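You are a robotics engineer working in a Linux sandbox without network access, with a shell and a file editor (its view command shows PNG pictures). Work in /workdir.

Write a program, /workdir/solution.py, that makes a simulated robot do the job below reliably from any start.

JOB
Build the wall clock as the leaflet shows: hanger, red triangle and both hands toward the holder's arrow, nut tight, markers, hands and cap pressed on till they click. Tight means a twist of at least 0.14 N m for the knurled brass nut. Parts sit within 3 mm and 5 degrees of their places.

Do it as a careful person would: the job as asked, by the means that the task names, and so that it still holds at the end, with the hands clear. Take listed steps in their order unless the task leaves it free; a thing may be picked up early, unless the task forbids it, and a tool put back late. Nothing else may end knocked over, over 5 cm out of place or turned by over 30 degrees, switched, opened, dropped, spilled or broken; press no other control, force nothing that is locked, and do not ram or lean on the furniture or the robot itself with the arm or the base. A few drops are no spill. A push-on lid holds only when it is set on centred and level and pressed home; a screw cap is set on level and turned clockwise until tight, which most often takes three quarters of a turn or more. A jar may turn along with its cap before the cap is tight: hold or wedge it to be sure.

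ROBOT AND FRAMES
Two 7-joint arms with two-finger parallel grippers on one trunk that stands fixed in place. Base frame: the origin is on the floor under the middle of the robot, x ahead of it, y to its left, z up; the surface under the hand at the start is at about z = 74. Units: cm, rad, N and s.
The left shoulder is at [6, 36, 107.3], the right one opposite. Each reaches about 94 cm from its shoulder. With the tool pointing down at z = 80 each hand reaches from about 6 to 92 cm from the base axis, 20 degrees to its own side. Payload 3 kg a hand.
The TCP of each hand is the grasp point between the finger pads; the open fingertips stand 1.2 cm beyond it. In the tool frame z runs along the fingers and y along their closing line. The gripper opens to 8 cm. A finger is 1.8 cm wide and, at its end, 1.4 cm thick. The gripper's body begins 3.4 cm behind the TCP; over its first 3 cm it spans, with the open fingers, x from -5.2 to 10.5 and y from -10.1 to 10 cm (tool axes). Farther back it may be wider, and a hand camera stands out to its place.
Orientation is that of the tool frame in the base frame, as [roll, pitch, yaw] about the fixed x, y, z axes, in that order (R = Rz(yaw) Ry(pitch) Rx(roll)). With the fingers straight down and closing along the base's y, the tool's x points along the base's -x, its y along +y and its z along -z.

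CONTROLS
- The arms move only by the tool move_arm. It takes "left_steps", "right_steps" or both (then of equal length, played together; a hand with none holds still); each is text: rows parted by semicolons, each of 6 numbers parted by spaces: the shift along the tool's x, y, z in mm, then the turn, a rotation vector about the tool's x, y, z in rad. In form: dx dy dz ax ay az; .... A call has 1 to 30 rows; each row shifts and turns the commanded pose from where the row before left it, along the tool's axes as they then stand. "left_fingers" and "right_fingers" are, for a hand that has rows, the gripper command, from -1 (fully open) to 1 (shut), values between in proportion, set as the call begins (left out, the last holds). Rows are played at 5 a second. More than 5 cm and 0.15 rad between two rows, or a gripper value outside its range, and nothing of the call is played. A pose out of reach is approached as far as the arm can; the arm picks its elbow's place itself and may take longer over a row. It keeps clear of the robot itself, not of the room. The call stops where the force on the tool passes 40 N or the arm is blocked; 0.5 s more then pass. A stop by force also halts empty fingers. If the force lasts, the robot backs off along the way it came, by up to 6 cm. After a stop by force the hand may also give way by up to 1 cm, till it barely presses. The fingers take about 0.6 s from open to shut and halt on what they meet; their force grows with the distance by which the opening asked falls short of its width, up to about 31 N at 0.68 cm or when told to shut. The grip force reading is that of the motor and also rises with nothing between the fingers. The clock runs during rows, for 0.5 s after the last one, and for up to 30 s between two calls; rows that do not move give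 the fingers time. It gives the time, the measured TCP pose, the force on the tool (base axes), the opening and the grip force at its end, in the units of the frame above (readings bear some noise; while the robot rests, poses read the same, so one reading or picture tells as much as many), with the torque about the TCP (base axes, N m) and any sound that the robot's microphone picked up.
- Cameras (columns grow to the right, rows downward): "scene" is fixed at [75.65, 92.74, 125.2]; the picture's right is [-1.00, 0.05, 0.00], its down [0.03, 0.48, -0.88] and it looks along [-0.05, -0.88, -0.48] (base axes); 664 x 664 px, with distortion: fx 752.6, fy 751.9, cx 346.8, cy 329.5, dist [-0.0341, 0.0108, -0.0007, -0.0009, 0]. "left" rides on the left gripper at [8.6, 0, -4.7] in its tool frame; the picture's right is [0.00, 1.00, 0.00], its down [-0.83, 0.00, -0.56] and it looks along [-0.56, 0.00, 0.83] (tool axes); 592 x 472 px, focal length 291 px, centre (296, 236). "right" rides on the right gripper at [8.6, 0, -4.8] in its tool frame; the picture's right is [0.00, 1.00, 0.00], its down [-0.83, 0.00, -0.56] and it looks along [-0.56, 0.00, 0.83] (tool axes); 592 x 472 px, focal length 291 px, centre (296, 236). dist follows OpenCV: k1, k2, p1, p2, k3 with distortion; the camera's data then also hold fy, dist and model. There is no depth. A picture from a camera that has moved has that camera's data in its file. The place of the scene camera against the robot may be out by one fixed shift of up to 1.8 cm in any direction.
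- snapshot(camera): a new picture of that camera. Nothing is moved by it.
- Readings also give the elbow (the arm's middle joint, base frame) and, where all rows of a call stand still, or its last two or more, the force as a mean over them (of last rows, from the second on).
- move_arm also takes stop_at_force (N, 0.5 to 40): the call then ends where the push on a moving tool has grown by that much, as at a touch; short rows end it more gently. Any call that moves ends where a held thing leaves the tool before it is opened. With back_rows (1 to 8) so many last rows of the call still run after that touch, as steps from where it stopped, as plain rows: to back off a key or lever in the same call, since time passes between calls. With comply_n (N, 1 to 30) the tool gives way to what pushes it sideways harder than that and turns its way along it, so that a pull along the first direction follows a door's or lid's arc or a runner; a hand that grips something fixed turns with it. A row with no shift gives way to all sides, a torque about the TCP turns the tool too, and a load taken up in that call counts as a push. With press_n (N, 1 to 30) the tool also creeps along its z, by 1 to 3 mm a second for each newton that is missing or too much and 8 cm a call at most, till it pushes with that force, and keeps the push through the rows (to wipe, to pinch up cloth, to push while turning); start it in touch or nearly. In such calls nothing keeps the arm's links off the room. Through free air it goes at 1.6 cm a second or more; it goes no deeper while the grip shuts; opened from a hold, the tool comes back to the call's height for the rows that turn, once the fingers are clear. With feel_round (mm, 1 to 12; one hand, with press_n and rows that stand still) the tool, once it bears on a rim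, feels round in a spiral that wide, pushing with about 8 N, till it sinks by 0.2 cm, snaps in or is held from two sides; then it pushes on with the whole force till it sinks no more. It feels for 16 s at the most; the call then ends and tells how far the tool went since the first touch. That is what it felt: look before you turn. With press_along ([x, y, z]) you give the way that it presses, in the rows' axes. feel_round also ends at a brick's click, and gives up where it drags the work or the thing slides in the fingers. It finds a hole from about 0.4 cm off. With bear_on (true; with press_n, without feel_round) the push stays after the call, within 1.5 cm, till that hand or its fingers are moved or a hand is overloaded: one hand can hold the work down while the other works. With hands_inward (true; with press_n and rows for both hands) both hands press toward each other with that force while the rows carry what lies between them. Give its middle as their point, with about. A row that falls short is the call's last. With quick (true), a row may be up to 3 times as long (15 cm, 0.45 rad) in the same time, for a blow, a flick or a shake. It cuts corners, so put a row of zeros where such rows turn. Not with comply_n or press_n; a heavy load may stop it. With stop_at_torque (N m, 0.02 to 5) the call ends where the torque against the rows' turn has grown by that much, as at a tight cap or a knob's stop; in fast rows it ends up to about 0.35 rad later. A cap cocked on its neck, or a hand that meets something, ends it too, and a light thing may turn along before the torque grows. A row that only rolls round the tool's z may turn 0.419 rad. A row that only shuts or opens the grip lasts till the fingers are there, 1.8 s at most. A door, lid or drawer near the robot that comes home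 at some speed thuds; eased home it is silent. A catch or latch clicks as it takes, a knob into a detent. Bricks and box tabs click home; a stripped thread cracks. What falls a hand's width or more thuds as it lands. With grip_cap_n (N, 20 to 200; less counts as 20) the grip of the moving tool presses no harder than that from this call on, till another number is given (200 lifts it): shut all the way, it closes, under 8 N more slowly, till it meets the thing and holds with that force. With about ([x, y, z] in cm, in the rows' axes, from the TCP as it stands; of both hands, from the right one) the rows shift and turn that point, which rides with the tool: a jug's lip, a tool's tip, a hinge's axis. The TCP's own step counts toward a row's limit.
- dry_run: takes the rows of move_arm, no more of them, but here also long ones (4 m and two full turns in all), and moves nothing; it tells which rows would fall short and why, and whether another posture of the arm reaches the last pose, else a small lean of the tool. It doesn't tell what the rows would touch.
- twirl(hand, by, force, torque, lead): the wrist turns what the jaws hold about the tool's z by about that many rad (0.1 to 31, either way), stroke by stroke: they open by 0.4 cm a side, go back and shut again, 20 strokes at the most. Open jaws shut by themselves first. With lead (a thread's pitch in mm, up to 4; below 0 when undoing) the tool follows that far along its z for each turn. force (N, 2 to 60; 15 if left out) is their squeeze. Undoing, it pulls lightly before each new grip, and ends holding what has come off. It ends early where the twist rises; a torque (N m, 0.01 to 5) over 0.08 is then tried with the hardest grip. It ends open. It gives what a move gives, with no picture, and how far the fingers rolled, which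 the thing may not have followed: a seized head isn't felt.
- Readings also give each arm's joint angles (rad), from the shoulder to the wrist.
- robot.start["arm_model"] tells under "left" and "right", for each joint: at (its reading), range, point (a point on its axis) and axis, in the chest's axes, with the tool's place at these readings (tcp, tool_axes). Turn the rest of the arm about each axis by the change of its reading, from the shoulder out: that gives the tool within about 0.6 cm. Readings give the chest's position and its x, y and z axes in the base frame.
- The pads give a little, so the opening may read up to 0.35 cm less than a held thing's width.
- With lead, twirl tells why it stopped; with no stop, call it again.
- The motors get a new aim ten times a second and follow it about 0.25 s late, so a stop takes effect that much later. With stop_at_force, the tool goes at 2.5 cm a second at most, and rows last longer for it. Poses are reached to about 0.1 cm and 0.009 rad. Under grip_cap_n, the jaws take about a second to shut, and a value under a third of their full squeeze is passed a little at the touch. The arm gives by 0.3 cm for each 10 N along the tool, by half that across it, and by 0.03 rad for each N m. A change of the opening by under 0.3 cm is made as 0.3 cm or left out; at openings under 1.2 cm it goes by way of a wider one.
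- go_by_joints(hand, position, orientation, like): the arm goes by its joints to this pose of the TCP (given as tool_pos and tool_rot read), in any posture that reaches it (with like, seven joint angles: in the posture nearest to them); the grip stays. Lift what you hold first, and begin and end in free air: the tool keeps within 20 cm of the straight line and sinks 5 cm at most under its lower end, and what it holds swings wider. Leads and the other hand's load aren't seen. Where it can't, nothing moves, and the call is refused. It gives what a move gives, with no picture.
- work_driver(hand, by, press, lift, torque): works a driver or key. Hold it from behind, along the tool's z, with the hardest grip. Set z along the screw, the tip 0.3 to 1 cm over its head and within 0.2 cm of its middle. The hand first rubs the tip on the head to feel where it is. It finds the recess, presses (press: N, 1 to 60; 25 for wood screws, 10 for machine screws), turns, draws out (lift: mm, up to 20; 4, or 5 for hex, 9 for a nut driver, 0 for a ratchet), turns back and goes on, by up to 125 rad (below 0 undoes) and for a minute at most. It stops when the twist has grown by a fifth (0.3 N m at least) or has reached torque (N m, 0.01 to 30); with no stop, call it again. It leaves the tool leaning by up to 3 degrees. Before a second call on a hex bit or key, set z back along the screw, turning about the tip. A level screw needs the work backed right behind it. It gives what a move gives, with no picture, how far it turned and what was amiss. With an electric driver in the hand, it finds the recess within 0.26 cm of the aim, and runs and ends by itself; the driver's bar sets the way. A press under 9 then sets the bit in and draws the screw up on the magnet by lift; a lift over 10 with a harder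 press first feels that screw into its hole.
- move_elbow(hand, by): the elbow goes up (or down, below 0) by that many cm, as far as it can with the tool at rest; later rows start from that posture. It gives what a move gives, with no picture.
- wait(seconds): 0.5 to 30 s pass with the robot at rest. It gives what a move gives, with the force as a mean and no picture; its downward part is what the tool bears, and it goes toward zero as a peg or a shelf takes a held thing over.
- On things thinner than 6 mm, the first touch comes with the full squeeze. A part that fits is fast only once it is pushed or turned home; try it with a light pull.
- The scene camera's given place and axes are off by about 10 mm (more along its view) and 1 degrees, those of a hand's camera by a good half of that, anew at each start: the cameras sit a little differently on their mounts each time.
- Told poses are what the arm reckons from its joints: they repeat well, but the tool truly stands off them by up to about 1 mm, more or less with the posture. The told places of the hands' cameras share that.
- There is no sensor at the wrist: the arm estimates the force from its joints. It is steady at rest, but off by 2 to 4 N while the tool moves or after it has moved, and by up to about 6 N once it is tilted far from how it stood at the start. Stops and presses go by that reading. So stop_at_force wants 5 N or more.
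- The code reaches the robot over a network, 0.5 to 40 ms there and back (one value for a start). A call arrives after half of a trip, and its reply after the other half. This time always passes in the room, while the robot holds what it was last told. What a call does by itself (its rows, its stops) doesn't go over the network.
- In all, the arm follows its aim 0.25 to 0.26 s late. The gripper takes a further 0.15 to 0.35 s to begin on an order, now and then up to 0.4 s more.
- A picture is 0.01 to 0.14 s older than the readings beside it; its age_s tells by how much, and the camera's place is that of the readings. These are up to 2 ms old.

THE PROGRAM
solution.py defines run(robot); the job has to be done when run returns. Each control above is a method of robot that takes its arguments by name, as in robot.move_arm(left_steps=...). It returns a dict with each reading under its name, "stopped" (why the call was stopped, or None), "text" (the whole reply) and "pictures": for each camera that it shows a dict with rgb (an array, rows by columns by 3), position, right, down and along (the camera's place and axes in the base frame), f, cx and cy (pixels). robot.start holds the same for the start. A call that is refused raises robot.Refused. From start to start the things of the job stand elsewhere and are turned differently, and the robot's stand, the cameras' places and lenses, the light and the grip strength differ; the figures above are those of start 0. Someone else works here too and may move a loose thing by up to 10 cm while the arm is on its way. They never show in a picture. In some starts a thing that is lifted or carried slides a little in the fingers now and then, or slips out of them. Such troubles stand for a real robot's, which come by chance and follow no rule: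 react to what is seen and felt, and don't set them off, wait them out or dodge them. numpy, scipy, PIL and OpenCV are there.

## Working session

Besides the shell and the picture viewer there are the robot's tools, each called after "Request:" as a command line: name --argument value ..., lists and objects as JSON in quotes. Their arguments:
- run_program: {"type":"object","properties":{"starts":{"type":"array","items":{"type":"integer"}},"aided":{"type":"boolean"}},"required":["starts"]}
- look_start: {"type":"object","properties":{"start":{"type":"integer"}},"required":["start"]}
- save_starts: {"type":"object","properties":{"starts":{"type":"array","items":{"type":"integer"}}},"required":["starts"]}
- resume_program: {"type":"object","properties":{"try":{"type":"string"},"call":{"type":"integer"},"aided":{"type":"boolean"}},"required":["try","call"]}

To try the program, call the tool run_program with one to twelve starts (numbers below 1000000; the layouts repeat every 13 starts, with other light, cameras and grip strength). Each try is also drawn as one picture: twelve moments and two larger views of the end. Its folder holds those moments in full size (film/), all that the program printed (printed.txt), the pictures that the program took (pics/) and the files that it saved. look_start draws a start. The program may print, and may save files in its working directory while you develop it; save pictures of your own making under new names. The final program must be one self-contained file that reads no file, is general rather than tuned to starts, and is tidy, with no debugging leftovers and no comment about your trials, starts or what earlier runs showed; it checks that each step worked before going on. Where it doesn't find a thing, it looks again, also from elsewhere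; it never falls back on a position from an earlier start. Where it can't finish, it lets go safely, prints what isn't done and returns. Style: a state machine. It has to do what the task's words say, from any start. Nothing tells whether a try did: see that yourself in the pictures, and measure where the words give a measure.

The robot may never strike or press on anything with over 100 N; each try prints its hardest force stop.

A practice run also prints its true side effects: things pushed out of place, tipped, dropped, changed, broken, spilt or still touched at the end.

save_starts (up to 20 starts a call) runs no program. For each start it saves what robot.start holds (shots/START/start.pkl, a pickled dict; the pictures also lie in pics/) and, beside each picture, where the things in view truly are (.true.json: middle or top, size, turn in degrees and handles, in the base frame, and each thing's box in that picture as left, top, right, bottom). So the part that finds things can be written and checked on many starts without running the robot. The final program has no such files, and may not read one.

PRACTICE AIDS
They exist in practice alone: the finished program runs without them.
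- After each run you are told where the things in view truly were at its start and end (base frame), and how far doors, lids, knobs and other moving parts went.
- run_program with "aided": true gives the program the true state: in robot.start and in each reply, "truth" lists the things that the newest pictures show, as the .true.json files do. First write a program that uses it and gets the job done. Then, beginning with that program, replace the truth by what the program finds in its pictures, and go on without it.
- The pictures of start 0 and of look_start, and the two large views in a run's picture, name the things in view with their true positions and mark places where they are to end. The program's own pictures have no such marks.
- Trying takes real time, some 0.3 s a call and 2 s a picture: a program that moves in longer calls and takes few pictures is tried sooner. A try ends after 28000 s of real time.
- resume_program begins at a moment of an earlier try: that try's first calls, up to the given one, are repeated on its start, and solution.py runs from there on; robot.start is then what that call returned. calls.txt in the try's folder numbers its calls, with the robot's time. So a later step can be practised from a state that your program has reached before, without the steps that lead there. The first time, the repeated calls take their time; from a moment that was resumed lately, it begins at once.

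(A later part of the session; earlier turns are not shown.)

```bash
cd /workdir && cat src/p4*.py src/p5*.py
```

```text
# ------------------------------------------------------------------------------------- vision

CAMERA = np.array([8.6, 0.0, -4.72])                      # nominal mount, in the tool frame
CAMERA_AXES = rotation(0, -0.5974, 0) @ rotation(0, 0, np.pi / 2)
PAD_EDGES = [((0.709, 0.75, 1.094), (0.709, 0.25, 1.094)),            # y counts from the pad's face
             ((0.915, 0.94, -0.35), (0.915, 0.94, 0.65)),
             ((-0.65, 0.801, -0.613), (0.6, 0.801, -0.613)),
             ((-0.863, 0.25, -0.559), (-0.863, 0.65, -0.559))]

# Hue (degrees), saturation and brightness, once the table has been made neutral and 1 bright.
COLOURS = {
    "wood": ((18, 52), (0.24, 1.0), (0.45, 9)),
    "red": ((-22, 14), (0.3, 1.0), (0.3, 9)),
    "orange": ((12, 31), (0.62, 1.0), (0.3, 9)),
    "brass": ((31, 56), (0.56, 1.0), (0.25, 9)),
    "steel": ((-999, 999), (0.0, 0.2), (0.4, 1.5)),
    "white": ((-999, 999), (0.0, 0.2), (0.75, 9)),
    "black": ((-999, 999), (0.0, 0.45), (0.0, 0.5)),
    "blue": ((175, 270), (0.25, 1.0), (0.1, 9)),
}


def likeness(rgb, colour):
    """How much each pixel is of a colour, from 0 to 1."""
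    hue, saturation, value = np.moveaxis(cv2.cvtColor(rgb, cv2.COLOR_RGB2HSV), -1, 0)
    channels = ((hue + 60) % 360 - 60, saturation, value)
    share = 1.0
    for x, (low, high), soft in zip(channels, COLOURS[colour], (5, 0.08, 0.15)):
        share = share * np.clip(1 + np.minimum(x - low, high - x) / soft, 0, 1)
    return share.astype(np.float32)


def table_colour(rgb):
    """The colour of the table, which fills most of an overview."""
    pixels = rgb[:280:3, ::3].reshape(-1, 3).astype(np.float32) + 1
    colour = np.median(pixels, 0)
    for _ in range(3):
        stray = np.ptp(pixels / colour, axis=1) + 0.3 * np.abs((pixels / colour).mean(1) - 1)
        colour = np.median(pixels[stray < np.median(stray)], 0)
    return colour.astype(np.float32)


class View:
    """A hand camera's picture, with the camera's place corrected by its mount error."""

    def __init__(self, picture, shift, hand, opening, white, mount):
        self.rgb, self.white = np.asarray(picture["rgb"], np.float32) / white, white
        self.hand, self.opening = hand, opening
        self.focal = picture["f"]
        self.centre = np.array([picture["cx"], picture["cy"]]) - 0.5
        self.told_eye = picture["position"] + shift
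        u, _, vt = np.linalg.svd(np.array([picture["right"], picture["down"], picture["along"]]).T)
        self.told_axes = u @ vt
        self.offset = (self.told_eye - hand[:3]) @ hand_axes(*hand[3:])
        self.set_mount(mount)
        self.free = self._beside_fingers()

    def set_mount(self, mount):
        self.eye = self.told_eye + self.told_axes @ mount[:3]
        self.axes = self.told_axes @ rotation(*mount[3:6])

    def _beside_fingers(self):
        free = np.zeros(self.rgb.shape[:2], np.uint8)
        free[3:(432 if self.opening > 3.5 else -3), 3:-3] = 1
        pad = [(x, y, z) for x in (-1.0, 1.0) for y in (0.03, 1.5) for z in (-0.7, 1.25)]
        link = [(x, y, z) for x in (-1.2, 1.3) for y, z in ((0.2, -0.5), (1.5, -0.3), (1.5, -3.4), (4.0, -3.4))]
        return self._blanked(free, [self.from_tool((np.array(body) + [0, self.opening / 2, 0]) * [1, side, 1])
                                    for side in (1, -1) for body in (pad, link)])

    def _blanked(self, free, bodies):
        for corners in bodies:
            cv2.fillConvexPoly(free, cv2.convexHull(np.round(self.project(corners)).astype(np.int32)), 0)
        return free

    def without(self, bodies):
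        """The same view, blind to some convex bodies that are given by their corners."""
        view = copy(self)
        view.free = self._blanked(self.free.copy(), bodies)
        return view

    def from_tool(self, points):
        """Base frame places of tool frame points, as the told camera place has them."""
        return (np.asarray(points) - self.offset) @ CAMERA_AXES @ self.told_axes.T + self.told_eye

    def project(self, points):
        seen = (points - self.eye) @ self.axes
        return seen[..., :2] / np.maximum(seen[..., 2:], 0.1) * self.focal + self.centre

    def cast(self, pixel, z):
        """Where the ray of a pixel meets a level plane."""
        ray = self.axes @ np.r_[(pixel - self.centre) / self.focal, 1.0]
        return self.eye + ray * (z - self.eye[2]) / ray[2]

    def middle(self, z):
        """The middle of what a view straight down shows beyond the fingers, at a height."""
        return self.cast(self.centre - [0, 50], z)

    def scale(self, place):
        """Pixels per cm at a place."""
        return self.focal / max((place[:3] - self.eye) @ self.axes[:, 2], 1.0)

    def sample(self, pixels, image=None):
        pixels = np.asarray(pixels, np.float32)
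        return cv2.remap(self.rgb if image is None else image, pixels, None, cv2.INTER_LINEAR)

    def sees(self, pixels):
        return self.sample(pixels[None], self.free)[0] > 0

    def share(self, points, colour):
        """How much the points that are in view are of a colour."""
        pixels = self.project(np.asarray(points))
        pixels = pixels[self.sees(pixels)]
        return float(likeness(self.sample(pixels[None]), colour).mean()) if len(pixels) else 0.0

    def across(self, points, tangents):
        """Pixels of edge points, and the picture's directions across the edges."""
        pixels = self.project(points)
        along = self.project(points + 0.01 * tangents) - pixels
        normals = np.c_[-along[:, 1], along[:, 0]]
        return pixels, normals / np.maximum(np.linalg.norm(normals, axis=1, keepdims=True), 1e-9)

    def edges(self, pixels, normals, reach, tint=None):
        """The strongest edge within reach of each pixel, and whether there is one."""
        steps = np.arange(-reach - 2, reach + 2.01, 0.5)
        along = np.c_[normals[:, 1], -normals[:, 0]][:, None]
        line = pixels[:, None] + steps[None, :, None] * normals[:, None]
        profile = sum(self.sample(line + k * along) for k in (-0.8, 0, 0.8)) / 3
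        slope = 2 * gaussian_filter1d(profile, 1.5, axis=1, order=1)
        strength = np.linalg.norm(slope, axis=2) if tint is None else -slope @ np.array(tint)
        best = np.argmax(strength[:, 4:-4], 1) + 4
        before, peak, after = (strength[np.arange(len(best)), best + k] for k in (-1, 0, 1))
        bend = np.minimum(before - 2 * peak + after, -1e-9)
        found = (peak >= before) & (peak >= after) & (peak > 0.025)
        offset = steps[best] + 0.25 * np.clip((before - after) / bend, -1, 1)
        return pixels + offset[:, None] * normals, found


def visible_outline(view, shape, pose):
    """A shape's edge points that the view shows: in its frame, as pixels, and their normals."""
    axes = thing_axes(pose)
    points, tangents = shape.outline((view.eye - pose[:3]) @ axes)
    pixels, normals = view.across(points @ axes.T + pose[:3], tangents @ axes.T)
    seen = view.sees(pixels)
    return points[seen], pixels[seen], normals[seen]


def level_grid(middle, span, cell):
    grid = np.arange(-span, span + 1) * cell
    return np.dstack([*np.meshgrid(middle[0] + grid, middle[1] + grid), np.full((len(grid),) * 2, middle[2])])


def match(view, colour, patch, near, radius, yaws=(0.0,), cell=0.25, rim=0.75):
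    """Where a level patch of a colour, set off from what is round it, fits best.

    Returns the pose and a score from 0 (no contrast) to 1.
    """
    half = int((np.linalg.norm(patch, axis=1).max() + rim) / cell) + 1
    plane = level_grid(near, int(radius / cell) + half, cell)
    pixels = view.project(plane)
    plan = likeness(view.sample(pixels), colour) * view.sample(pixels, view.free)
    brush = cv2.getStructuringElement(cv2.MORPH_ELLIPSE, (2 * round(rim / cell) + 1,) * 2)
    best = (level(near), -1.0)
    for yaw in yaws:
        inside = np.zeros((2 * half + 1,) * 2, np.float32)
        corners = np.array(patch)[:, :2] @ rotation(0, 0, yaw)[:2, :2].T / cell + half
        cv2.fillPoly(inside, [np.round(16 * corners).astype(np.int32)], 1.0, shift=4)
        around = cv2.dilate(inside, brush) - inside
        scores = cv2.matchTemplate(plan, inside / inside.sum() - around / around.sum(), cv2.TM_CCORR)
        _, score, _, (column, row) = cv2.minMaxLoc(scores)
        if score > best[1]:
            best = (level(plane[row + half, column + half], yaw), score)
    return best


def slopes(rgb, blur):
    """How steeply the colour changes along each of eight directions."""
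    dy, dx = np.gradient(cv2.GaussianBlur(rgb, (0, 0), blur), axis=(0, 1))
    return np.array([np.linalg.norm(dx * np.cos(a) + dy * np.sin(a), axis=2) for a in np.arange(8) * np.pi / 8])


def paler(rgb, width):
    """How much each pixel belongs to a narrow thing that is paler than its ground, from 0 to 1."""
    pale = cv2.GaussianBlur(rgb.min(2), (0, 0), 0.8) + 0.02
    ground = cv2.morphologyEx(pale, cv2.MORPH_OPEN, np.ones((width, width), np.uint8))
    return np.clip((pale / ground - 1.1) / 0.15, 0, 1)


class Plan:
    """A view laid on a level plane, for trying a part's outline at all shifts at once."""

    def __init__(self, view, part, middle, reach, cell, extent):
        self.eye, self.part, self.middle, self.cell, self.extent = view.eye, part, middle, cell, extent
        self.margin = int((1.5 * extent + 1.5) / cell)
        pixels = view.project(level_grid(middle, reach + self.margin, cell))
        rgb, free = view.sample(pixels), view.sample(pixels, view.free).astype(np.float32)
        sharp = slopes(rgb, 0.8)
        edges = np.clip(1.6 * (sharp - np.maximum(np.roll(sharp, 4, 0), slopes(rgb, 2.5))) / (sharp + 0.012), 0, 1)
        colour = likeness(rgb, part.colour) * (paler(rgb, int(2.5 / cell)) if part.colour == "white" else 1)
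        maps = np.array([*(edges * free), colour * free, free], np.float32)
        self.maps = sliding_window_view(maps, (2 * reach + 1,) * 2, axis=(1, 2))

    def laid(self, points):
        share = (self.middle[2] - self.eye[2]) / (points[:, 2:] - self.eye[2])
        return (self.eye + share * (points - self.eye) - self.middle)[:, :2] / self.cell + self.margin

    def means(self, layers, spots, groups):
        """For each group of spots, and each shift, the mean of a map under them."""
        columns, rows = np.clip(np.round(spots).astype(int), 0, 2 * self.margin).T
        total, seen = (np.tensordot(groups.astype(np.float32), self.maps[k, rows, columns], 1) for k in (layers, -1))
        return total / np.maximum(seen, 0.7 * groups.sum(1, dtype=np.float32)[:, None, None])

    def scores(self, pose):
        """The colour and the edges of all directions have to fit; one straight edge is no sign."""
        points, tangents = self.part.shape.outline((self.eye - pose[:3]) @ thing_axes(pose))
        near, skin = points[:, 0] <= self.extent, self.part.skin[self.part.skin[:, 0] <= self.extent]
        spots = self.laid(on(pose, points[near]))
        along = self.laid(on(pose, (points + 0.01 * tangents)[near])) - spots
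        across = np.round(np.arctan2(along[:, 0], -along[:, 1]) * 8 / np.pi).astype(int) % 8
        halves = (across - np.arange(0, 8, 2)[:, None]) % 8 < 4
        edges = self.means(across, spots, halves[halves.sum(1) > 5]).min(0)
        colour = self.means(-2, self.laid(on(pose, skin)), np.ones((1, len(skin))))[0]
        return edges * np.minimum(1, 1.4 * colour)


def rank(views, part, poses, radius, extent=None):
    """Shifts each of some poses near each other, by up to a radius, to where its edges and colour fit best.

    What stands out farther than extent is left out.  Returns (pose, score from 0 to 1), the best first.
    """
    middle = np.mean([on(pose, part.skin).mean(0) for pose in poses], 0)
    cell = 1 / min(views[0].scale(middle), 16)
    reach = int(radius / cell) + 1
    plans = [Plan(view, part, middle, reach, cell, extent or part.extent + 0.05) for view in views]
    found = []
    for pose in poses:
        _, score, _, corner = cv2.minMaxLoc(np.mean([plan.scores(pose) for plan in plans], 0))
        found.append((moved(pose, np.r_[(np.array(corner) - reach) * cell, 0]), score))
    return sorted(found, key=lambda candidate: -candidate[1])


def scan(views, part, poses, radius):
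    return rank(views, part, poses, radius)[0]


def snap(view, shape, pose, radius):
    """Shifts a pose, by up to a radius, to where its outline lies on the most edges."""
    _, pixels, normals = visible_outline(view, shape, pose)
    if len(pixels) < 8:
        return pose
    smooth = cv2.GaussianBlur(view.rgb, (0, 0), 0.8)
    reach = max(2, int(radius * view.scale(pose)))
    shifts = np.mgrid[-reach:reach + 1, -reach:reach + 1].reshape(2, -1).T
    shifts = shifts[np.linalg.norm(shifts, axis=1) <= reach]
    spots = pixels[None] + shifts[:, None]
    slope = view.sample(spots + 0.7 * normals, smooth) - view.sample(spots - 0.7 * normals, smooth)
    score = np.sqrt(np.linalg.norm(slope, axis=2)).mean(1)
    return moved(pose, view.cast(view.project(pose[:3]) + shifts[np.argmax(score)], pose[2]) - pose[:3])


def softened(misses, width):
    """Misses shrunk beyond a width, so that stray edges weigh little in a least squares fit."""
    return np.sign(misses) * width * np.sqrt(np.log1p((misses / width) ** 2))


def fit(views, shape, pose, spread, reach=(4, 2.5, 1.5, 1.5)):
    """Lays a shape's outline on the edges in some views.

    spread tells how far each number of the pose may be off (0 holds it).  Returns the pose
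    and the share of the outline that was found.
    """
    start, spread = np.array(pose, float), np.array(spread, float)
    loose = spread > 0
    numbers, support = start.copy(), 0.0
    for pixels_off in reach:
        sightings, expected = [], 0
        for view in views:
            points, pixels, normals = visible_outline(view, shape, numbers)
            if len(points):
                grain = max(1.0, view.scale(start) / 20)      # from close by, half a millimetre counts as a pixel
                edge, found = view.edges(pixels, normals, pixels_off * grain, shape.tint)
                sightings.append((view, points[found], edge[found], normals[found] / grain))
                expected += len(points)
        if sum(len(sighting[1]) for sighting in sightings) < 10:
            return start, 0.0

        def misses(change):
            numbers[loose] = start[loose] + change * spread[loose]
            off = np.concatenate([((view.project(on(numbers, points)) - edge) * normals).sum(1)
                                  for view, points, edge, normals in sightings])
            return np.r_[softened(off, max(0.7, pixels_off / 2.5)), change]

        result = least_squares(misses, (numbers - start)[loose] / spread[loose], xtol=1e-4, ftol=1e-4)
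        support = np.count_nonzero(np.abs(misses(result.x)[:-loose.sum()]) < 0.73) / expected
    return numbers, support


# ----------------------------------------------------------------------------- finding things

HALF_TURN = np.radians(np.arange(-90, 90, 3))
ROUGH = (8, 5, 3, 2)                                      # edge reaches from a coarse match on


def find_board(view, face, near, radius, heights=(0.0,)):
    """A wooden board with its top at the height of near; its yaw is known up to half a turn."""
    pose, score = max((match(view, "wood", face, near[:3] + height * UP, radius, HALF_TURN)
                       for height in heights), key=lambda found: found[1])
    pose, support = fit([view], Shape(WARM).polygon(face, 0, count=20), pose,
                        (1, 1, 0.05 + np.ptp(heights), 0, 0, 0.1), (5, 3, 2))
    return pose if score > 0.7 and support > 0.6 else None


def find_holder(view, near, radius):
    """The holder, with its x along the arrow, in the view of a camera not yet calibrated."""
    pose = find_board(view, HOLDER_FACE, near, radius, heights=(-2, -1, 0, 1, 2))
    if pose is None:
        return None
    for candidate in (pose, pose + [0, 0, 0, 0, 0, np.pi]):
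        if view.share(on(candidate, ARROW), "red") > 0.3:
            return level(candidate, wrap(candidate[5]))
    return None


def find_dial(view, near, radius):
    """The dial without markers, its face at about the height of near."""
    pose, score = match(view, "blue", circle(DIAL_RADIUS), near, radius, rim=1.0)
    if score < 0.3:
        return None
    pose = snap(view, Shape().ring(DIAL_RADIUS, 0, count=90), pose, 2.0)
    rings = np.vstack([HOLES[k] + circle(0.75) for k in GOLD_HOLES])
    triangle = np.array([(4.7, 0.5, 0), (4.7, -0.5, 0), (4.7, 0, 0), (5.2, 0, 0), (5.7, 0, 0)])
    poses = [level(pose, yaw) for yaw in np.radians(np.arange(-180, 180, 1.5))]
    pose = max(poses, key=lambda p: view.share(on(p, rings), "wood") + view.share(on(p, triangle), "red"))
    pose, support = fit([view], dial_shape(bare=True), pose, (1, 1, 1, 0.01, 0.01, 0.1), (2.5, 2, 1.5, 1.5))
    return pose if support > 0.5 and view.share(on(pose, triangle), "red") > 0.2 else None


def find_movement(view, near, radius):
    """Roughly where the movement stands on its foot, at the height of near."""
    pose, score = match(view, "black", MOVEMENT_FACE, near[:3] + 1.6 * UP, radius, HALF_TURN[15:45], 0.15, 0.9)
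    pose = snap(view, CASE, moved(pose, up=-1.6), 1.2)
    pose, support = fit([view], CASE, pose, (1, 1, 0.3, 0, 0, 0.3), ROUGH)
    return pose if score > 0.5 and support > 0.5 else None


def face_hanger(views, pose):
    """Turns the movement's pose by quarter turns till its x points at the hanger."""
    poses = [pose + [0, 0, 0, 0, 0, k * np.pi / 2] for k in range(4)]
    evidence = []
    for candidate in poses:
        seen = []
        for view in views:
            _, pixels, normals = visible_outline(view, HANGER, candidate)
            steps = np.arange(-3, 3.1, 0.5)[None, :, None] * normals[:, None]
            if len(pixels):
                profile = view.sample(pixels[:, None] + steps, cv2.GaussianBlur(view.rgb, (0, 0), 1.0))
                seen.extend(np.linalg.norm(profile[:, 3:] - profile[:, :-3], axis=2).max(1))
        evidence.append(np.percentile(seen, 40) if seen else 0.0)
    runner_up, best = np.argsort(evidence)[-2:]
    return poses[best] if evidence[best] > 1.6 * evidence[runner_up] else None


def find_stock(view, tray, near, radius):
    """A tray's pose, and by kind the poses of the parts that wait in their places on it."""
    pose = find_board(view, rectangle(*tray.size), near, radius)
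    if pose is None:
        return None
    ways = []
    for way in (pose, pose + [0, 0, 0, 0, 0, np.pi]):
        found = {part: [scan([view], part, [level(place, way[5])], 0.4) for place in on(way, part.slots)]
                 for part in SMALL_PARTS if part.tray is tray}
        ways.append((way, {part: [p for p, score in own if score > 0.25] for part, own in found.items()}))
    return max(ways, key=lambda way: sum(map(len, way[1].values())))


def resting_poses(part, place, fine=False):
    """The ways in which a part can lie on level ground, with its middle over a place."""
    spins = np.arange(0, TURN, 0.07 if fine else 0.2)
    poses = [level(place)] if part.pin else []            # with its pin in a hole
    for tilt in part.rests:
        if np.sin(tilt) < 0.1:
            turns = [(spin, 0) for spin in spins] if part.blade else [(0, 0)]
        elif part.body:
            turns = [(way, spin) for way in np.arange(0, TURN, np.pi / 4) for spin in np.arange(24) * TURN / 24]
        else:
            turns = [(way, spin * np.pi / 2) for way in np.arange(0, TURN, np.pi / (24 if fine else 12))
                     for spin in ((1, -1) if part.blade else (0,))]
        for way, spin in turns:
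            axes = rotation(0, 0, way) @ rotation(0, tilt, 0) @ rotation(0, 0, spin)
            middle = axes[:, 2] * min(part.height, MOVEMENT_TOP) / 2
            poses.append(thing_pose(place[:3] - [middle[0], middle[1], (part.hull @ axes[2]).min()], axes))
    return poses


def swivelled(part, pose, hinge):
    """The poses to which a part may slide between pads that close along a hinge."""
    pinch = on(pose, (part.height - part.bite / 2) * UP)
    tips = [rotation(*angle * hinge) for angle in np.linspace(-0.36, 0.36, 13 if part.body else 7)]
    return [thing_pose(pinch + tip @ (pose[:3] - pinch), tip @ thing_axes(pose) @ rotation(0, 0, turn))
            for tip in tips for turn in np.linspace(-0.6, 0.6, 31)]


def measure(views, part, pose):
    """Measures a part that may have slid.  It tilts only if the edges ask for it; one view can't tell its height."""
    best, support = fit(views, part.shape, pose, (0.08, 0.08, 0, 0, 0, 0.05 * bool(part.blade)), (3, 2, 1.5))
    margin = 0.1 if gap(best, pose) < 0.15 else 0.0
    starts = [pose, snap(views[0], part.shape, pose, 0.7)]
    if part.blade:
        starts.append(scan(views, part, swivelled(part, pose, hand_axes(*views[0].hand[3:])[:, 1]), 0.5)[0])
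    spread = (0.3, 0.3, 0.3 * (len(views) > 1), 0.15, 0.15, 0.15 * bool(part.blade))
    for start in starts:
        other, share = fit(views, part.shape, start, spread, ROUGH)
        if share > support + margin:
            best, support, margin = other, share, 0.0
    return best, support


def find_on_seat(views, part, seat, anyhow=False):
    """A part's pose on its seat; with anyhow also where it has stuck on its way there, or turned far."""
    heights = np.arange(0, part.entry + 0.1, 0.15) if anyhow else part.resting + np.array([0, 0.15, 0.3])
    turns = [0] if not part.blade else np.arange(-31, 32) * 0.1 if anyhow else np.arange(-12, 13) * 0.04
    pose, score = scan(views, part, [seat + [0, 0, height, 0, 0, turn] for height in heights for turn in turns], 0.1)
    pose, support = fit(views, part.shape, pose, (0.05, 0.05, 0.15, 0.05, 0.05, 0.1 * bool(part.blade)))
    return pose if score > 0.2 and support > 0.45 else None


def finger_edges(opening):
    """Points and tangents, in the tool frame, on the edges of the dark finger pads."""
    share = np.linspace(0, 1, 6)[:, None]
    points, tangents = [], []
    for side in (1, -1):
        for start, end in np.array(PAD_EDGES) + [0, opening / 2, 0]:
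            points.append((start + share * (end - start)) * [1, side, 1])
            tangents.append(np.tile((end - start) * [side, 1, side], (len(share), 1)))
    return np.vstack(points), np.vstack(tangents)


def calibrate(views, holder, mount):
    """Finds a camera's mount error, and the holder's pose, from the holder's and the pads' edges.

    Returns both, and the share of those edges that they explain.
    """
    numbers, offset = np.r_[mount, holder], np.mean([view.offset for view in views], 0)
    for view in views:
        view.offset = offset
    for holder_reach, pad_reach in ((3, 0), (1.6, 0), (0.8, 0), (0.3, 0), (0.2, 10), (0.2, 5), (0.15, 3), (0.15, 2)):
        sightings, expected = [], 0
        for view in views:
            view.set_mount(numbers)
            points, pixels, normals = visible_outline(view, HOLDER, numbers[6:])
            reach = max(2.0, holder_reach * view.scale(numbers[6:]))
            if len(points):
                edge, found = view.edges(pixels, normals, reach, WARM)
                sightings.append((view, True, points[found], edge[found], normals[found], reach))
                expected += len(points)
            if pad_reach:
                points, tangents = finger_edges(view.opening)
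                points, ahead = view.from_tool(points), view.from_tool(points + tangents)
                pixels, normals = view.across(points, ahead - points)
                edge, found = view.edges(pixels, normals, pad_reach, DARK)
                sightings.append((view, False, points[found], edge[found], normals[found], pad_reach))
                expected += len(points)

        def misses(trial):
            parts = []
            for view, of_holder, points, edge, normals, reach in sightings:
                view.set_mount(trial)
                off = ((view.project(on(trial[6:], points) if of_holder else points) - edge) * normals).sum(1)
                parts.append(softened(off * (0.5 if of_holder else 1.0), max(0.3, reach / 7)))
            return np.concatenate(parts)

        numbers = least_squares(misses, numbers, x_scale=[1, 1, 1, 0.03, 0.03, 0.03] * 2, ftol=1e-5).x
    return numbers[:6], numbers[6:], np.count_nonzero(np.abs(misses(numbers)) < 0.45) / expected
```

```bash
cd /workdir && cat src/p6*.py
```

```text
# ----------------------------------------------------------------------------------- the arms

FULL_GRIP, SOFT_GRIP = 200, 20
FULL_STRETCH = 70.7
STILL = np.zeros(6)


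class Trouble(Exception):
    """A step did not go as meant; a fresh look may mend it."""


def tip_depth(lean):
    """How far the lowest point of the fingertips lies under the TCP."""
    return 0.5 * abs(np.sin(lean)) + 0.8 * np.cos(lean) + 0.4


def hand_balls(hand, opening):
    """Balls (x, y, z, radius) that cover a hand with a margin; the first eight are its fingertips."""
    finger = [(x, y, 0.8, 0.44) for x in (-0.5, 0.5) for y in (0.4, 1.0)]
    finger += [(x, 0.7, z, 0.7) for x in (-0.25, 0.25) for z in (0, -1)] + [(0, 1.5, -2.3, 1.25)]
    balls = [(x, side * (y + opening / 2), z, radius) for x, y, z, radius in finger for side in (1, -1)]
    balls += [(x, y, -4.45, 1.4) for x in (-1.6, 1.6) for y in np.arange(-9, 9.1, 1.5)]
    balls += [(-5.0, y, -4.7, 0.8) for y in np.arange(-4.2, 4.3, 1.05)]
    balls += [(x, y, z, 0.9) for x, z in ((9.5, -5.2), (7.8, -6.2), (10.9, -7.2)) for y in (-1.5, 0, 1.5)]
    balls = np.array(balls)
    balls[:, :3] = balls[:, :3] @ hand_axes(*hand[3:]).T + hand[:3]
    return balls


def rows_between(start, end, count):
    """Rows for move_arm that lead a hand evenly from one pose to another."""
    rows, axes = [], hand_axes(*start[3:])
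    for pose in np.linspace(start, end, count + 1)[1:]:
        after = hand_axes(*pose[3:])
        rows.append(np.r_[10 * (end - start)[:3] @ axes / count, Rotation.from_matrix(axes.T @ after).as_rotvec()])
        axes = after
    return rows


def as_text(rows):
    return "; ".join(" ".join(f"{x:.5f}" for x in row) for row in rows)


class Link:
    """The robot, its latest readings, and the sounds heard since they were last cleared."""

    def __init__(self, robot):
        self.robot, self.reply, self.sounds = robot, robot.start, ""

    def play(self, rows, **options):
        """Plays rows for some arms together; returns why they were stopped, if they were."""
        for k in range(0, max(map(len, rows.values())), 30):
            steps = {f"{arm.side}_steps": as_text(own[k:k + 30]) for arm, own in rows.items()}
            self.reply = self.robot.move_arm(**steps, **options)
            self.sounds += f" {self.reply.get('heard') or ''}"
            if self.reply["stopped"]:
                return self.reply["stopped"]
        return None

    def follow(self, paths, step=4.5, swing=0.13, rest=1, **options):
        """Leads some arms together from where they are through lists of poses."""
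        rows = {arm: [] for arm in paths}
        now = {arm: arm.pose for arm in paths}
        for poses in zip(*paths.values()):
            ways = np.array([pose - now[arm] for arm, pose in zip(paths, poses)])
            count = int(max(np.linalg.norm(ways[:, :3], axis=1).max() / step,
                            np.linalg.norm(ways[:, 3:], axis=1).max() / swing)) + 1
            for arm, pose in zip(paths, poses):
                rows[arm] += rows_between(now[arm], pose, count)
                now[arm] = pose
        return self.play({arm: own + [STILL] * rest for arm, own in rows.items()}, **options)

    def clicked(self):
        return "snap" in self.sounds or "click" in self.sounds


class Arm:
    """One arm with its camera."""

    def __init__(self, link, side):
        self.link, self.side = link, side
        self.sign = 1 if side == "left" else -1
        self.shift = -74.0 * UP           # from its readings to the frame that both arms share
        self.shoulder = np.array([6.0, 36.0 * self.sign, 107.3]) + self.shift
        self.other = None
        self.white, self.mount = None, np.zeros(6)
        self.first_joints = self.reading("joint angles")
        self.cramped = False

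    def reading(self, name):
        return np.array(self.link.reply[f"{self.side}_{name}"], float)

    @property
    def pose(self):
        place = self.reading("tool_pos") + self.shift
        azimuth, lean, roll = attitude(Rotation.from_euler("xyz", self.reading("tool_rot")).as_matrix())
        wound = self.outward(place) + self.sign * (np.pi + self.reading("joint angles")[6])
        return np.r_[place, wound + wrap(azimuth - wound), lean, roll]

    @property
    def opening(self):
        return float(self.reading("opening"))

    @property
    def squeezes(self):
        return self.reading("grasp_force") > 1.2

    @property
    def load(self):
        """The upward force on the tool."""
        return self.reading("wrist_force")[2]

    # reach

    def outward(self, place):
        return bearing(place[:3] - self.shoulder)

    def wound(self, pose):
        """The same pose, with its azimuth counted within the wrist's range."""
        middle = self.outward(pose) + self.sign * 2.36
        return np.r_[pose[:3], middle + wrap(pose[3] - middle), pose[4:]]

    def stretch(self, pose):
        """How far the wrist joint lies from the shoulder."""
        along = hand_axes(*pose[3:])[:, 2]
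        back = self.shoulder - (pose[:3] - 20.7 * along)
        return np.hypot(np.sqrt(back @ back - (back @ along) ** 2) - 8.8, back @ along)

    def reaches(self, pose):
        forearm = (0.9 * heading(self.outward(pose)) - 0.42 * UP) @ hand_axes(*pose[3:])
        turn = pose[3] - self.outward(pose)
        wrist = turn + wrap(bearing(forearm) - turn) - self.sign * 2.36
        return abs(wrist) <= 2.8 and self.stretch(pose) <= FULL_STRETCH

    def drawn_in(self, pose):
        """A pose, moved toward the shoulder by as much as it is out of reach."""
        return moved(pose, -1.1 * max(0, self.stretch(pose) - FULL_STRETCH) * heading(self.outward(pose)))

    def route(self, start, goal, step, swing=0.12):
        """Poses from a start to a goal, all within reach."""
        count = int(max(np.linalg.norm((goal - start)[:3]) / step, np.linalg.norm((goal - start)[3:]) / swing)) + 1
        return np.array([start, *map(self.drawn_in, np.linspace(start, goal, count + 1)[1:-1]), goal])

    def could_go(self, *poses):
        """Asks the robot whether the arm can go on through some poses."""
        rows, now = [], self.pose
        for pose in poses:
            way = self.route(now, pose, 15, 0.6)
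            rows += [rows_between(start, end, 1)[0] for start, end in zip(way, way[1:])]
            now = pose
        reply = self.alone().link.robot.dry_run(**{f"{self.side}_steps": as_text(rows[:30])})
        return f"{self.side} hand would fall short" not in reply

    # motions

    def fingers(self, opening):
        return {} if opening is None else {f"{self.side}_fingers": 1 - min(opening, 8.0) / 4}

    def go(self, *poses, opening=None, **options):
        """Moves through free air."""
        stopped = self.link.follow({self: poses}, **self.fingers(opening), **options)
        if stopped:
            raise Trouble(f"the {self.side} arm was stopped: {stopped}")
        if np.linalg.norm((self.pose - poses[-1])[:3]) > 1.5:
            self.cramped = True
            raise Trouble(f"the {self.side} arm fell short")

    def travel(self, goal, above=10.5, **options):
        """Moves up till the whole hand is above a height, across, and down."""
        way = self.route(self.pose, goal, 4.0)
        for pose in way:
            balls = hand_balls(pose, 0)
            pose[2] += max(0, above - (balls[:, 2] - balls[:, 3]).min())
        self.go(*way, goal, rest=2, **options)

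    def rise(self, by):
        self.go(moved(self.pose, up=by), step=1.5)

    def approach(self, goal, step=0.4):
        """Moves gently to where nothing should be in the way."""
        self.go(goal, step=step, stop_at_force=12)

    def sink(self, depth, force=6):
        """Moves straight down; returns whether something was in the way."""
        return bool(self.link.follow({self: [moved(self.pose, up=-depth)]}, step=0.12, stop_at_force=force))

    def nudge(self, down):
        """Shifts the commanded pose down, whatever the hand bears on."""
        now = self.pose
        return self.link.play({self: rows_between(now, moved(now, up=-down), 1) + [STILL] * 2})

    def press(self, idle, limit):
        """Bears down harder and harder till something clicks."""
        for down in [0.4] + [0.16] * 10:
            if self.link.clicked() or self.load - idle > limit or self.nudge(down):
                break
        return self.link.clicked()

    def ease(self, idle):
        """Backs off till the hand hardly presses."""
        for _ in range(4):
            if self.load - idle > 4:
                self.nudge(-0.035 * (self.load - idle))

    def feel(self, width, force):
        """Feels round, in a spiral of that width, for the hole under what is held."""
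        down = -UP @ hand_axes(*self.pose[3:])
        self.link.play({self: [STILL] * 3}, press_n=force, feel_round=10 * width, press_along=down.tolist())

    def twist(self, angle, step, **options):
        """Rolls the hand round its fingers; clockwise from above where they point down."""
        count = int(abs(angle) / step + 0.999)
        if abs(angle) > 0.02:
            self.link.play({self: [np.r_[np.zeros(5), angle / count]] * count + [STILL] * 2}, **options)

    def grip(self, force=FULL_GRIP, opening=0.0):
        self.link.play({self: [STILL] * 8}, grip_cap_n=force, **self.fingers(opening))

    def open(self, opening):
        self.link.play({self: [STILL] * 4}, **self.fingers(opening))

    def withdraw(self):
        """Lets go and backs out along the fingers."""
        if self.squeezes and self.opening > 0.3:
            self.open(self.opening + 1.2)
        now = self.pose
        if now[2] < 12:
            back = moved(now, -3.5 * hand_axes(*now[3:])[:, 2])
            self.go(back, moved(back, up=4), step=1.5)

    def unbend(self):
        """Takes up its first posture again, after it fell short."""
        if self.cramped:
            self.cramped = False
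            self.rise(max(0, 16 - self.pose[2]))
            self.link.reply = self.link.robot.go_by_joints(
                hand=self.side, position=[55, 34 * self.sign, 102], orientation=[np.pi, 0, np.pi],
                like=self.first_joints.tolist())

    def park(self):
        now, place = self.pose, np.array([50.0, 50.0 * self.sign, 28.0])
        if gap(now, place) > 2:
            pose = hand_pose(place, now[3])
            self.travel(pose if self.reaches(pose) else hand_pose(place, self.outward(place)), above=20)

    def alone(self):
        """Has the other arm make room."""
        self.other.park()
        return self

    # seeing

    def viewpoint(self, target, distance, azimuth, lean=0.6, roll=0.0, aside=0.0):
        """The pose that shows a target from a distance; with a lean of 0.6 it looks straight down."""
        sight = rotation(0, aside, 0) @ CAMERA_AXES[:, 2]
        return self.drawn_in(hand_pose(target, azimuth, lean, CAMERA + distance * sight, roll))

    def look(self):
        picture = self.link.robot.snapshot(camera=self.side)["pictures"][self.side]
        if self.white is None:
            self.white = table_colour(picture["rgb"])
        return View(picture, self.shift, self.pose, self.opening, self.white, self.mount)


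class Hold:
    """A part in a hand: its place and axes in the tool frame."""

    def __init__(self, arm, part, width, hand, pose):
        self.arm, self.part, self.width = arm, part, width
        self.update(hand, pose)
        self.place[1] = 0.0

    def update(self, hand, pose):
        axes = hand_axes(*hand[3:])
        self.place, self.axes = (pose[:3] - hand[:3]) @ axes, axes.T @ thing_axes(pose)

    def pose_at(self, hand):
        axes = hand_axes(*hand[3:])
        return thing_pose(hand[:3] + axes @ self.place, axes @ self.axes)

    @property
    def pose(self):
        return self.pose_at(self.arm.pose)

    @property
    def firm(self):
        return self.arm.squeezes and -0.5 < self.arm.opening - self.width < 0.2

    @property
    def lean(self):
        """The hand's lean at which the part is upright."""
        return np.arctan2(self.axes[0, 2], -self.axes[2, 2])

    def hand_for(self, seat, azimuth):
        """The hand's pose that sets the part on a seat; a part with a blade decides the azimuth."""
        if self.part.blade:
            azimuth = seat[5] - bearing(hand_axes(0, self.lean) @ self.axes[:, 0])
        return self.arm.wound(hand_pose(seat, azimuth, self.lean, self.place))

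    def check(self):
        if not self.firm:
            raise Trouble(f"the {self.part.name} is not in the fingers")

    def look(self, view):
        """Measures the part in the fingers, where it may have slid."""
        self.check()
        pose, support = measure([view], self.part, self.pose)
        if support < 0.35:
            raise Trouble(f"the {self.part.name} can't be made out in the fingers")
        self.update(view.hand, pose)

    def sag(self, by):
        """Notes that the part hangs lower than was thought; in the picture it stays where it is."""
        ray = self.place - CAMERA
        self.place = self.place + ray * by / (-UP @ hand_axes(*self.arm.pose[3:]) @ ray)

    def release(self):
        self.arm.open(self.width + 0.9)


class Cradle:
    """The open fingers of both hands as ramps under the dial's rim, their cameras facing its middle."""

    OPENINGS = {"left": 8.0, "right": 1.3}
    LEAN = 0.55

    def __init__(self, arms, middle, line, lean=LEAN):
        self.arms = arms
        self.middle = middle[:3]          # of the face of a dial that lies as meant
        self.line = line                  # from the right hand to the left one
        self.lean = lean                  # of the right hand, which reaches farther when it leans more
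        self.seesaw = 0.0                 # how much higher the left hand stands

    def pose(self, arm, slack=0.0, up=0.0):
        away = np.sqrt(DIAL_RADIUS ** 2 - (self.OPENINGS[arm.side] / 2) ** 2) - 0.1 + slack
        touch = self.middle + (up - DIAL_THICK) * UP + arm.sign * (away * heading(self.line) + self.seesaw * UP)
        azimuth, lean = (self.line + np.pi, self.LEAN) if arm.side == "left" else (self.line, self.lean)
        return hand_pose(touch, azimuth, lean, (0.88, 0, -0.4))

    def poses(self, slack=0.0, up=0.0):
        return [self.pose(arm, slack, up) for arm in self.arms]

    def move(self, *stations, step=0.3, **options):
        """Leads both hands through pairs of poses."""
        paths = dict(zip(self.arms, zip(*stations)))
        stopped = self.arms[0].link.follow(paths, step=step, swing=0.06 * max(step, 1), rest=2, **options)
        if stopped:
            raise Trouble(f"the hands were stopped: {stopped}")

    def settle(self, *offsets):
        """Goes gently through some (slack, up) offsets."""
        self.move(*(self.poses(*offset) for offset in offsets), stop_at_force=14)

    def sweep(self, middle, line, lean, step=1.2, **options):
        """Carries the dial to another place, turning the hands' line."""
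        start, end, stations = np.r_[self.middle, self.line, self.lean], np.r_[middle, line, lean], []
        for state in np.linspace(start, end, int(np.linalg.norm((end - start) * [1, 1, 1, 10, 15])) + 2)[1:]:
            self.middle, self.line, self.lean = state[:3], state[3], state[4]
            stations.append(self.poses())
        self.move(*stations, step=step, **options)

    def set_down(self, height):
        self.middle, self.seesaw = np.r_[self.middle[:2], height], 0.0
        self.settle((0, 0.1), (1.2, 0.1))

    def leave(self):
        self.move(self.poses(1.2, 9), step=2)

    def look(self, expected):
        """The dial's pose, as the mean of what both cameras show."""
        return np.mean([sight_dial(arm, expected) for arm in self.arms], 0)


def sight_dial(arm, expected):
    view, shape = arm.look(), dial_shape(bare=True)
    pose, support = fit([view], shape, snap(view, shape, expected, 1.2), (0.5, 0.5, 0.5, 0.08, 0.08, 0.08), (14, 9) + ROUGH)
    if support < 0.45 or tilt_of(pose) > 0.15:
        raise Trouble("the dial does not lie level where it should")
    return pose
```

```bash
cd /workdir && cat src/p7*.py
```

```text
# ------------------------------------------------------------------------ what is on the table

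def prism(pose, size, top, bottom=0.0, rounding=0.0):
    """An upright solid: x, y, yaw, half length, half width, corner radius, bottom and top."""
    return [pose[0], pose[1], pose[5], size[0] / 2, size[1] / 2, rounding, pose[2] + bottom, pose[2] + top]


def pillar(place, radius, top, bottom=0.0):
    return prism(level(place), (2 * radius, 2 * radius), top, bottom, radius)


def part_solids(part, pose):
    solids = [pillar(pose, part.radius, SHAFT_TIP if part.body else part.height)]
    if part.blade:
        solids.append(prism(level(on(pose, (part.blade / 2, 0, 0)), pose[5]), (part.blade, 1.0), 0.25))
    if part.body:
        solids.append(prism(pose, (2 * part.body, 2 * part.body), MOVEMENT_TOP))
    return solids


class Room:
    """Solids that stand on the table."""

    def __init__(self, solids):
        self.solids = np.array([prism(np.zeros(6), (999, 999), 0, -9), *solids])
        self.bottoms, self.tops = self.solids[:, 6], self.solids[:, 7]

    def aside(self, points):
        """How far each point lies from each solid, as seen from above."""
        x, y, yaw, length, width, rounding = self.solids.T[:6]
        dx, dy = points[:, :1] - x, points[:, 1:2] - y
        along = np.abs(dx * np.cos(yaw) + dy * np.sin(yaw)) - length + rounding
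        across = np.abs(dy * np.cos(yaw) - dx * np.sin(yaw)) - width + rounding
        return beyond(along, across) - rounding

    def clearance(self, balls):
        z = balls[:, 2:3]
        return (beyond(self.aside(balls), np.maximum(self.bottoms - z, z - self.tops)) - balls[:, 3:]).min()

    def headroom(self, balls, margin):
        """How far some balls must rise to pass over everything near them."""
        near = self.aside(balls) < balls[:, 3:] + margin
        return (np.where(near, self.tops, 0).max(1) + margin + balls[:, 3] - balls[:, 2]).max()

    def floors(self, place, reach):
        """The heights of the broad surfaces within reach of a place."""
        aside = self.aside(np.array([place]))[0]
        buried = max(self.tops[(aside < -reach) & (self.bottoms < 1)])
        broad = (aside < reach) & (self.solids[:, 3:5].min(1) > 2) & (self.tops >= buried)
        return np.unique(self.tops[broad].round(1))

    def bodies(self, floor):
        """The corners of the solids that rise above a floor."""
        ring = circle(1.0)[:, :2]
        for x, y, yaw, length, width, rounding, bottom, top in self.solids[self.tops > floor + 0.2]:
            outline = np.sign(ring.round(6)) * [length - rounding, width - rounding] + (rounding + 0.1) * ring
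            yield np.vstack([on(level((x, y, z), yaw), np.c_[outline, 0 * ring[:, 0]]) for z in (max(bottom, floor), top)])


def beyond(a, b):
    """The signed distance from a corner, given those from its two sides."""
    return np.hypot(np.maximum(a, 0), np.maximum(b, 0)) + np.minimum(np.maximum(a, b), 0)


class Bench:
    """The poses of the things as they were last seen."""

    def __init__(self):
        self.holder = self.stand = self.dial = None
        self.movement = None              # once it is in its pocket
        self.dial_on = False
        self.trays = {}
        self.stock = {}                   # by kind, the parts that wait to be picked
        self.fitted = []                  # (part, hole) of what is on the dial

    @property
    def filled(self):
        return [hole for _, hole in self.fitted if hole is not None]

    def seat(self, part, hole=None):
        """Where a part is to end."""
        if self.dial_on:
            place = on(self.dial, np.zeros(3) if hole is None else HOLES[hole]) + (part.seat - DIAL_SEAT) * UP
            return level(place, self.holder[5] + wrap(self.dial[5] - self.holder[5]) / 2)
        foot = on(self.holder, POCKET) if self.movement is None else self.movement[:3]
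        return level(foot + (part.seat - POCKET_FLOOR) * UP, self.holder[5])

    def dial_turn(self):
        """The turn that the dial still needs.  The nut will take up the pocket's play clockwise."""
        return wrap(self.holder[5] - 0.6 * POCKET_PLAY - self.dial[5])

    def room(self, without=None):
        pocket = level(on(self.holder, POCKET), self.holder[5])
        solids = [prism(self.holder, HOLDER_SIZE, 0, -HOLDER_TOP), prism(self.holder, CLAMPS, 0, -HOLDER_TOP),
                  prism(pocket, (POCKET_WIDTH,) * 2, POCKET_WALL - POCKET_FLOOR),
                  *(pillar(place, 0.65, POST_TOP - POCKET_FLOOR) for place in on(self.holder, POSTS))]
        if self.dial is not None:
            solids += [pillar(self.dial, DIAL_RADIUS, 0, -DIAL_THICK), pillar(self.stand, STAND_RADIUS, -DIAL_THICK, -DIAL_STAND)]
        for tray, pose in self.trays.items():
            solids += [prism(pose, tray.size, 0, -tray.top)]
            solids += [prism(level(on(pose, bar), pose[5]), BAR, 0, -bar[2]) for bar in tray.bars]
        parts = [(part, pose) for part, poses in self.stock.items() for pose in poses if pose is not without]
        parts += [(part, self.seat(part, hole)) for part, hole in self.fitted]
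        parts += [] if self.movement is None else [(MOVEMENT, self.movement)]
        return Room(solids + [solid for part, pose in parts for solid in part_solids(part, pose)])

    def sight(self, view):
        """Measures the topmost of holder, movement and dial, and returns whether it is seen in place."""
        if self.dial_on:
            name, shape, z, spread = "dial", dial_shape(self.filled), DIAL_SEAT, (0.3, 0.3, 0.1, 0.003, 0.003, 0.05)
        elif self.movement is not None:
            name, shape, z, spread = "movement", IN_POCKET, POCKET_FLOOR, (0.3, 0.3, 0.01, 0, 0, 0.05)
        else:
            name, shape, z, spread = "holder", HOLDER, HOLDER_TOP, (0.1, 0.1, 0.05, 0, 0, 0)
        before = getattr(self, name)
        pose, support = fit([view], shape, level((*before[:2], z), before[5]), spread, ROUGH)
        if support > 0.45:
            setattr(self, name, pose)
        return support > 0.45

    def take_stock(self, view, tray):
        """Notes where a tray and its parts are, and returns whether it is seen."""
        found = find_stock(view, tray, view.middle(tray.top), 30)
        if found is not None:
            self.trays[tray] = found[0]
            self.stock.update(found[1])
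        return found is not None

    def strays(self, views, part, place, radius, fine=False):
        """How a part may lie loose near a place: (pose, score) for each ground and tilt, the likeliest first."""
        room, found = self.room(), {}
        rings = [on(self.dial, HOLES[k] + circle(1.25 if k in GOLD_HOLES else 0.7)) for k in range(12)]
        extent = 2.0 if part in (HOUR, MINUTE) and not fine else None
        for floor in room.floors(place, radius):
            blind = [view.without([*room.bodies(floor), *rings]) for view in views]
            for pose, score in rank(blind, part, resting_poses(part, np.r_[place[:2], floor], fine), radius, extent):
                kind = (round(pose[2], 1), round(tilt_of(pose), 1))
                if kind not in found and score > 0.1 and floor in room.floors(pose, part.extent):
                    found[kind] = (pose, score)
        return sorted(found.values(), key=lambda stray: -stray[1])

    def suspects(self, view, part, spot):
        """The places round a spot where a part seems to lie, the likeliest first."""
        tiles = [spot + (x, y, 0) for x, y in product((-9, -3, 3, 9), repeat=2)]
        found = [stray for tile in tiles for stray in self.strays([view], part, tile, 3.3)[:1]]
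        places = [pose for pose, score in sorted(found, key=lambda stray: -stray[1]) if score > 0.2]
        return [place for k, place in enumerate(places) if all(gap(place, other) > 1.5 for other in places[:k])]


# ----------------------------------------------------------------------------------- planning

SPINS = np.arange(-12, 12) * np.pi / 12
PART_LEAN = 0.35                          # shows the held part and its seat well
SEAT_LEANS = (-0.25, 1.25)
TABLE_LEANS = np.linspace(-0.55, 0.84, 9)
SPARE_PLACES = [np.array([x, y, 0.0]) for x in range(60, 83, 3) for y in range(-42, 49, 3)]
SEATED_LINES = np.radians([62, 69])       # of the cradle at the holder: in reach, clear of its posts


@dataclass
class Grasp:
    hold: Hold
    pose: np.ndarray                      # the part's
    hand: np.ndarray
    way: np.ndarray                       # from there to where the hand comes from and leaves
    opening: float
    grazing: bool                         # the fingertips go down to the ground


def pinches(part, pose):
    """Ways to take a part between the pads: cost, the hand's pose, and the width there."""
    if tilt_of(pose) > 0.25 and not part.blade:
        pose = np.r_[pose[:5], bearing(pose[3:5]) - np.pi / 2]
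    axes, upright = thing_axes(pose), tilt_of(pose) < 0.25 or part.body
    waist = part.height / 2 + (part.height / 2 - 0.45 * min(part.bite, part.height)) * np.sign(axes[2, 2] + 0.5)
    for spin in SPINS if abs(axes[2, 2]) > 0.9 else np.arange(-36, 36) * np.pi / 36:
        for lean in PART_LEAN + np.arange(-45, 45) * 0.07:
            own = axes @ hand_axes(spin, lean)
            if own[2, 2] > -0.35 or abs(own[2, 1]) > 0.45 or part.blade and not upright and abs(np.sin(spin)) > 0.3:
                continue
            if upright and (abs(lean) < 0.65 or part.body):
                place = on(pose, (part.height - part.bite + tip_depth(lean)) * UP)
            else:
                place = on(pose, waist * UP) - 0.55 * own[:, 2]
            cost = abs(lean - PART_LEAN * (not part.body)) + 2 * abs(own[2, 1])
            cost += 0.1 * abs(abs(spin) - np.pi / 4) * (part.blade and part.clicks)
            yield cost, np.r_[place, attitude(own)], 2 * part.radius
    if abs(axes[2, 2]) < 0.3:             # on its side it can also be taken end to end
        middle = on(pose, (part.height - part.pin) / 2 * UP)
        for azimuth in bearing(axes[:, 2]) + np.array([-1, 1]) * np.pi / 2:
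            for lean in TABLE_LEANS:
                yield 4 + abs(lean), hand_pose(middle, azimuth, lean, (0, 0, 0.55)), part.height + part.pin


def grasps(room, arms, part, pose):
    """The pinches that an arm reaches and that touch nothing else, the best first."""
    found = []
    for cost, hand, width in pinches(part, pose):
        own = hand_axes(*hand[3:])
        for extra, slack, way in ((0, 1.3, 2 * UP), (0.2, 0.6, 2 * UP), (0.5, 0.6, -4 * own[:, 2])):
            balls = hand_balls(hand, width + slack)
            lift = max(0, 1e-3 - room.clearance(balls[:8]))
            passing = np.vstack([balls + np.r_[shift + lift * UP, 0] for shift in (0, way / 2, way, way + 3 * UP)])
            if lift < 0.45 and room.clearance(passing) >= 0:
                for arm in arms:
                    wound = arm.wound(moved(hand, up=lift))
                    if arm.reaches(wound) and arm.reaches(moved(wound, way, up=3)):
                        grasp = Grasp(Hold(arm, part, width, wound, pose), pose, wound, way, width + slack,
                                      lift > 0.3 and part.height < 0.3)
                        twist = arm.sign * (wound[3] - arm.outward(wound)) - np.pi / 2 * bool(part.body)
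                        found.append((cost + extra + lift + 0.03 * abs(twist) + 0.1 * arms.index(arm), grasp))
                break
    return [grasp for _, grasp in sorted(found, key=lambda choice: choice[0])]


def placements(room, hold, seats):
    """The holes, and poses of the hand, that would set a held part on."""
    arm, part = hold.arm, hold.part
    if SEAT_LEANS[0] < hold.lean < SEAT_LEANS[1] and abs(hold.axes[1, 2]) < 0.3:
        for turn, (hole, seat) in product(sorted(SPINS, key=abs)[:1 if part.blade else None], seats.items()):
            hand = hold.hand_for(moved(seat, up=part.sink[1]), arm.outward(seat) + turn)
            if arm.reaches(hand) and room.clearance(hand_balls(hand, hold.width + 0.9)) >= 0:
                yield hole, hand


def choose_grasp(room, arms, part, pose, seats, tried):
    """A grasp that leads to a seat or, failing that, one with which the part can be laid down better."""
    def failures(grasp):
        return sum(gap(hand, grasp.hand) < 1 and abs(wrap(hand[3] - grasp.hand[3])) < 0.6 for hand in tried)

    choices = sorted(grasps(room, arms, part, pose), key=lambda grasp: failures(grasp) // 2)
    direct = ((grasp, hand) for grasp in choices for _, hand in islice(placements(room, grasp.hold, seats), 1))
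    for grasp, hand in islice(direct, 12):
        if grasp.hold.arm.could_go(moved(grasp.hand, up=8), grasp.hand, moved(hand, up=4), hand):
            return grasp
    for grasp in choices[:24]:
        if grasp.hold.arm.could_go(moved(grasp.hand, up=8), grasp.hand):
            return grasp
    raise Trouble(f"the {part.name} can't be reached")


def resting_place(room, hold):
    """The hand's pose that lays a held part on free table, as upright as may be."""
    arm, now, options = hold.arm, hold.arm.pose, []
    free = [place for place in SPARE_PLACES if room.headroom(np.array([[*place, hold.part.extent + 4]]), 0) < hold.part.extent + 4.1]
    for lean, roll in product([*TABLE_LEANS, np.clip(hold.lean, *TABLE_LEANS[[0, -1]])], (0, -0.35, 0.35)):
        axes = hand_axes(0, lean, roll) @ hold.axes
        low = (hold.part.hull @ axes[2]).min()
        for place, turn in product(free, SPINS[::4]):
            cost = 3 * np.arccos(np.clip(axes[2, 2], -1, 1)) + abs(roll) + 0.1 * abs(turn)
            cost += 0.01 * gap(place, now) + 0.05 * max(0, gap(place, arm.shoulder) - 66)
            options.append((cost, place - low * UP, now[3] + turn, lean, roll))
    for _, place, azimuth, lean, roll in sorted(options, key=lambda option: option[0]):
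        hand = arm.wound(hand_pose(place, azimuth, lean, hold.place, roll))
        balls = hand_balls(hand, hold.width + 1.3)
        lift = max(0, 1e-3 - room.clearance(balls[:8]))
        if lift < 0.35 and room.clearance(balls + [0, 0, lift, 0]) >= 0 and arm.reaches(hand) \
                and arm.could_go(moved(hand, up=4), hand):
            return moved(hand, up=lift)
    raise Trouble(f"there is no place to lay the {hold.part.name} down")


def low_route(room, hold, goal):
    """A way that carries a held part low, so that it would not fall far."""
    way = hold.arm.route(hold.arm.pose, goal, 1.8)
    heights = []
    for hand in way:
        pose, extent = hold.pose_at(hand), hold.part.extent + 0.5
        low = on(pose, hold.part.hull)[:, 2].min()
        balls = np.vstack([hand_balls(hand, hold.width), [*pose[:2], low + extent, extent]])
        heights.append(hand[2] + max(room.headroom(balls, 1.0), 3.0 - low))
    way[:, 2] = maximum_filter1d(heights, 3)
    way[-1, 2] = max(way[-1, 2], goal[2])
    return [*way, goal]


def dial_grasp(arms, dial, turn):
    """How far to push the dial toward the right hand first, and the cradle that takes it there."""
    toward = -heading(arms[1].outward(dial))
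    for push in np.r_[0, np.arange(0.6, 5.5, 0.2)]:
        for lean in (Cradle.LEAN, 0.62, 0.7, 0.76, 0.82, 0.87):
            cradles = [Cradle(arms, dial[:3] + push * toward, line, lean) for line in np.arange(0.5, bearing(-toward) + 0.6, 0.02)]
            cradles = [cradle for cradle in cradles
                       if all(arm.stretch(cradle.pose(arm, up=up)) <= FULL_STRETCH for arm in arms for up in (0, 3))]
            if cradles:
                return push * toward, min(cradles, key=lambda cradle: abs(cradle.line + turn - SEATED_LINES.mean()))
    raise Trouble("the dial is out of reach")
```

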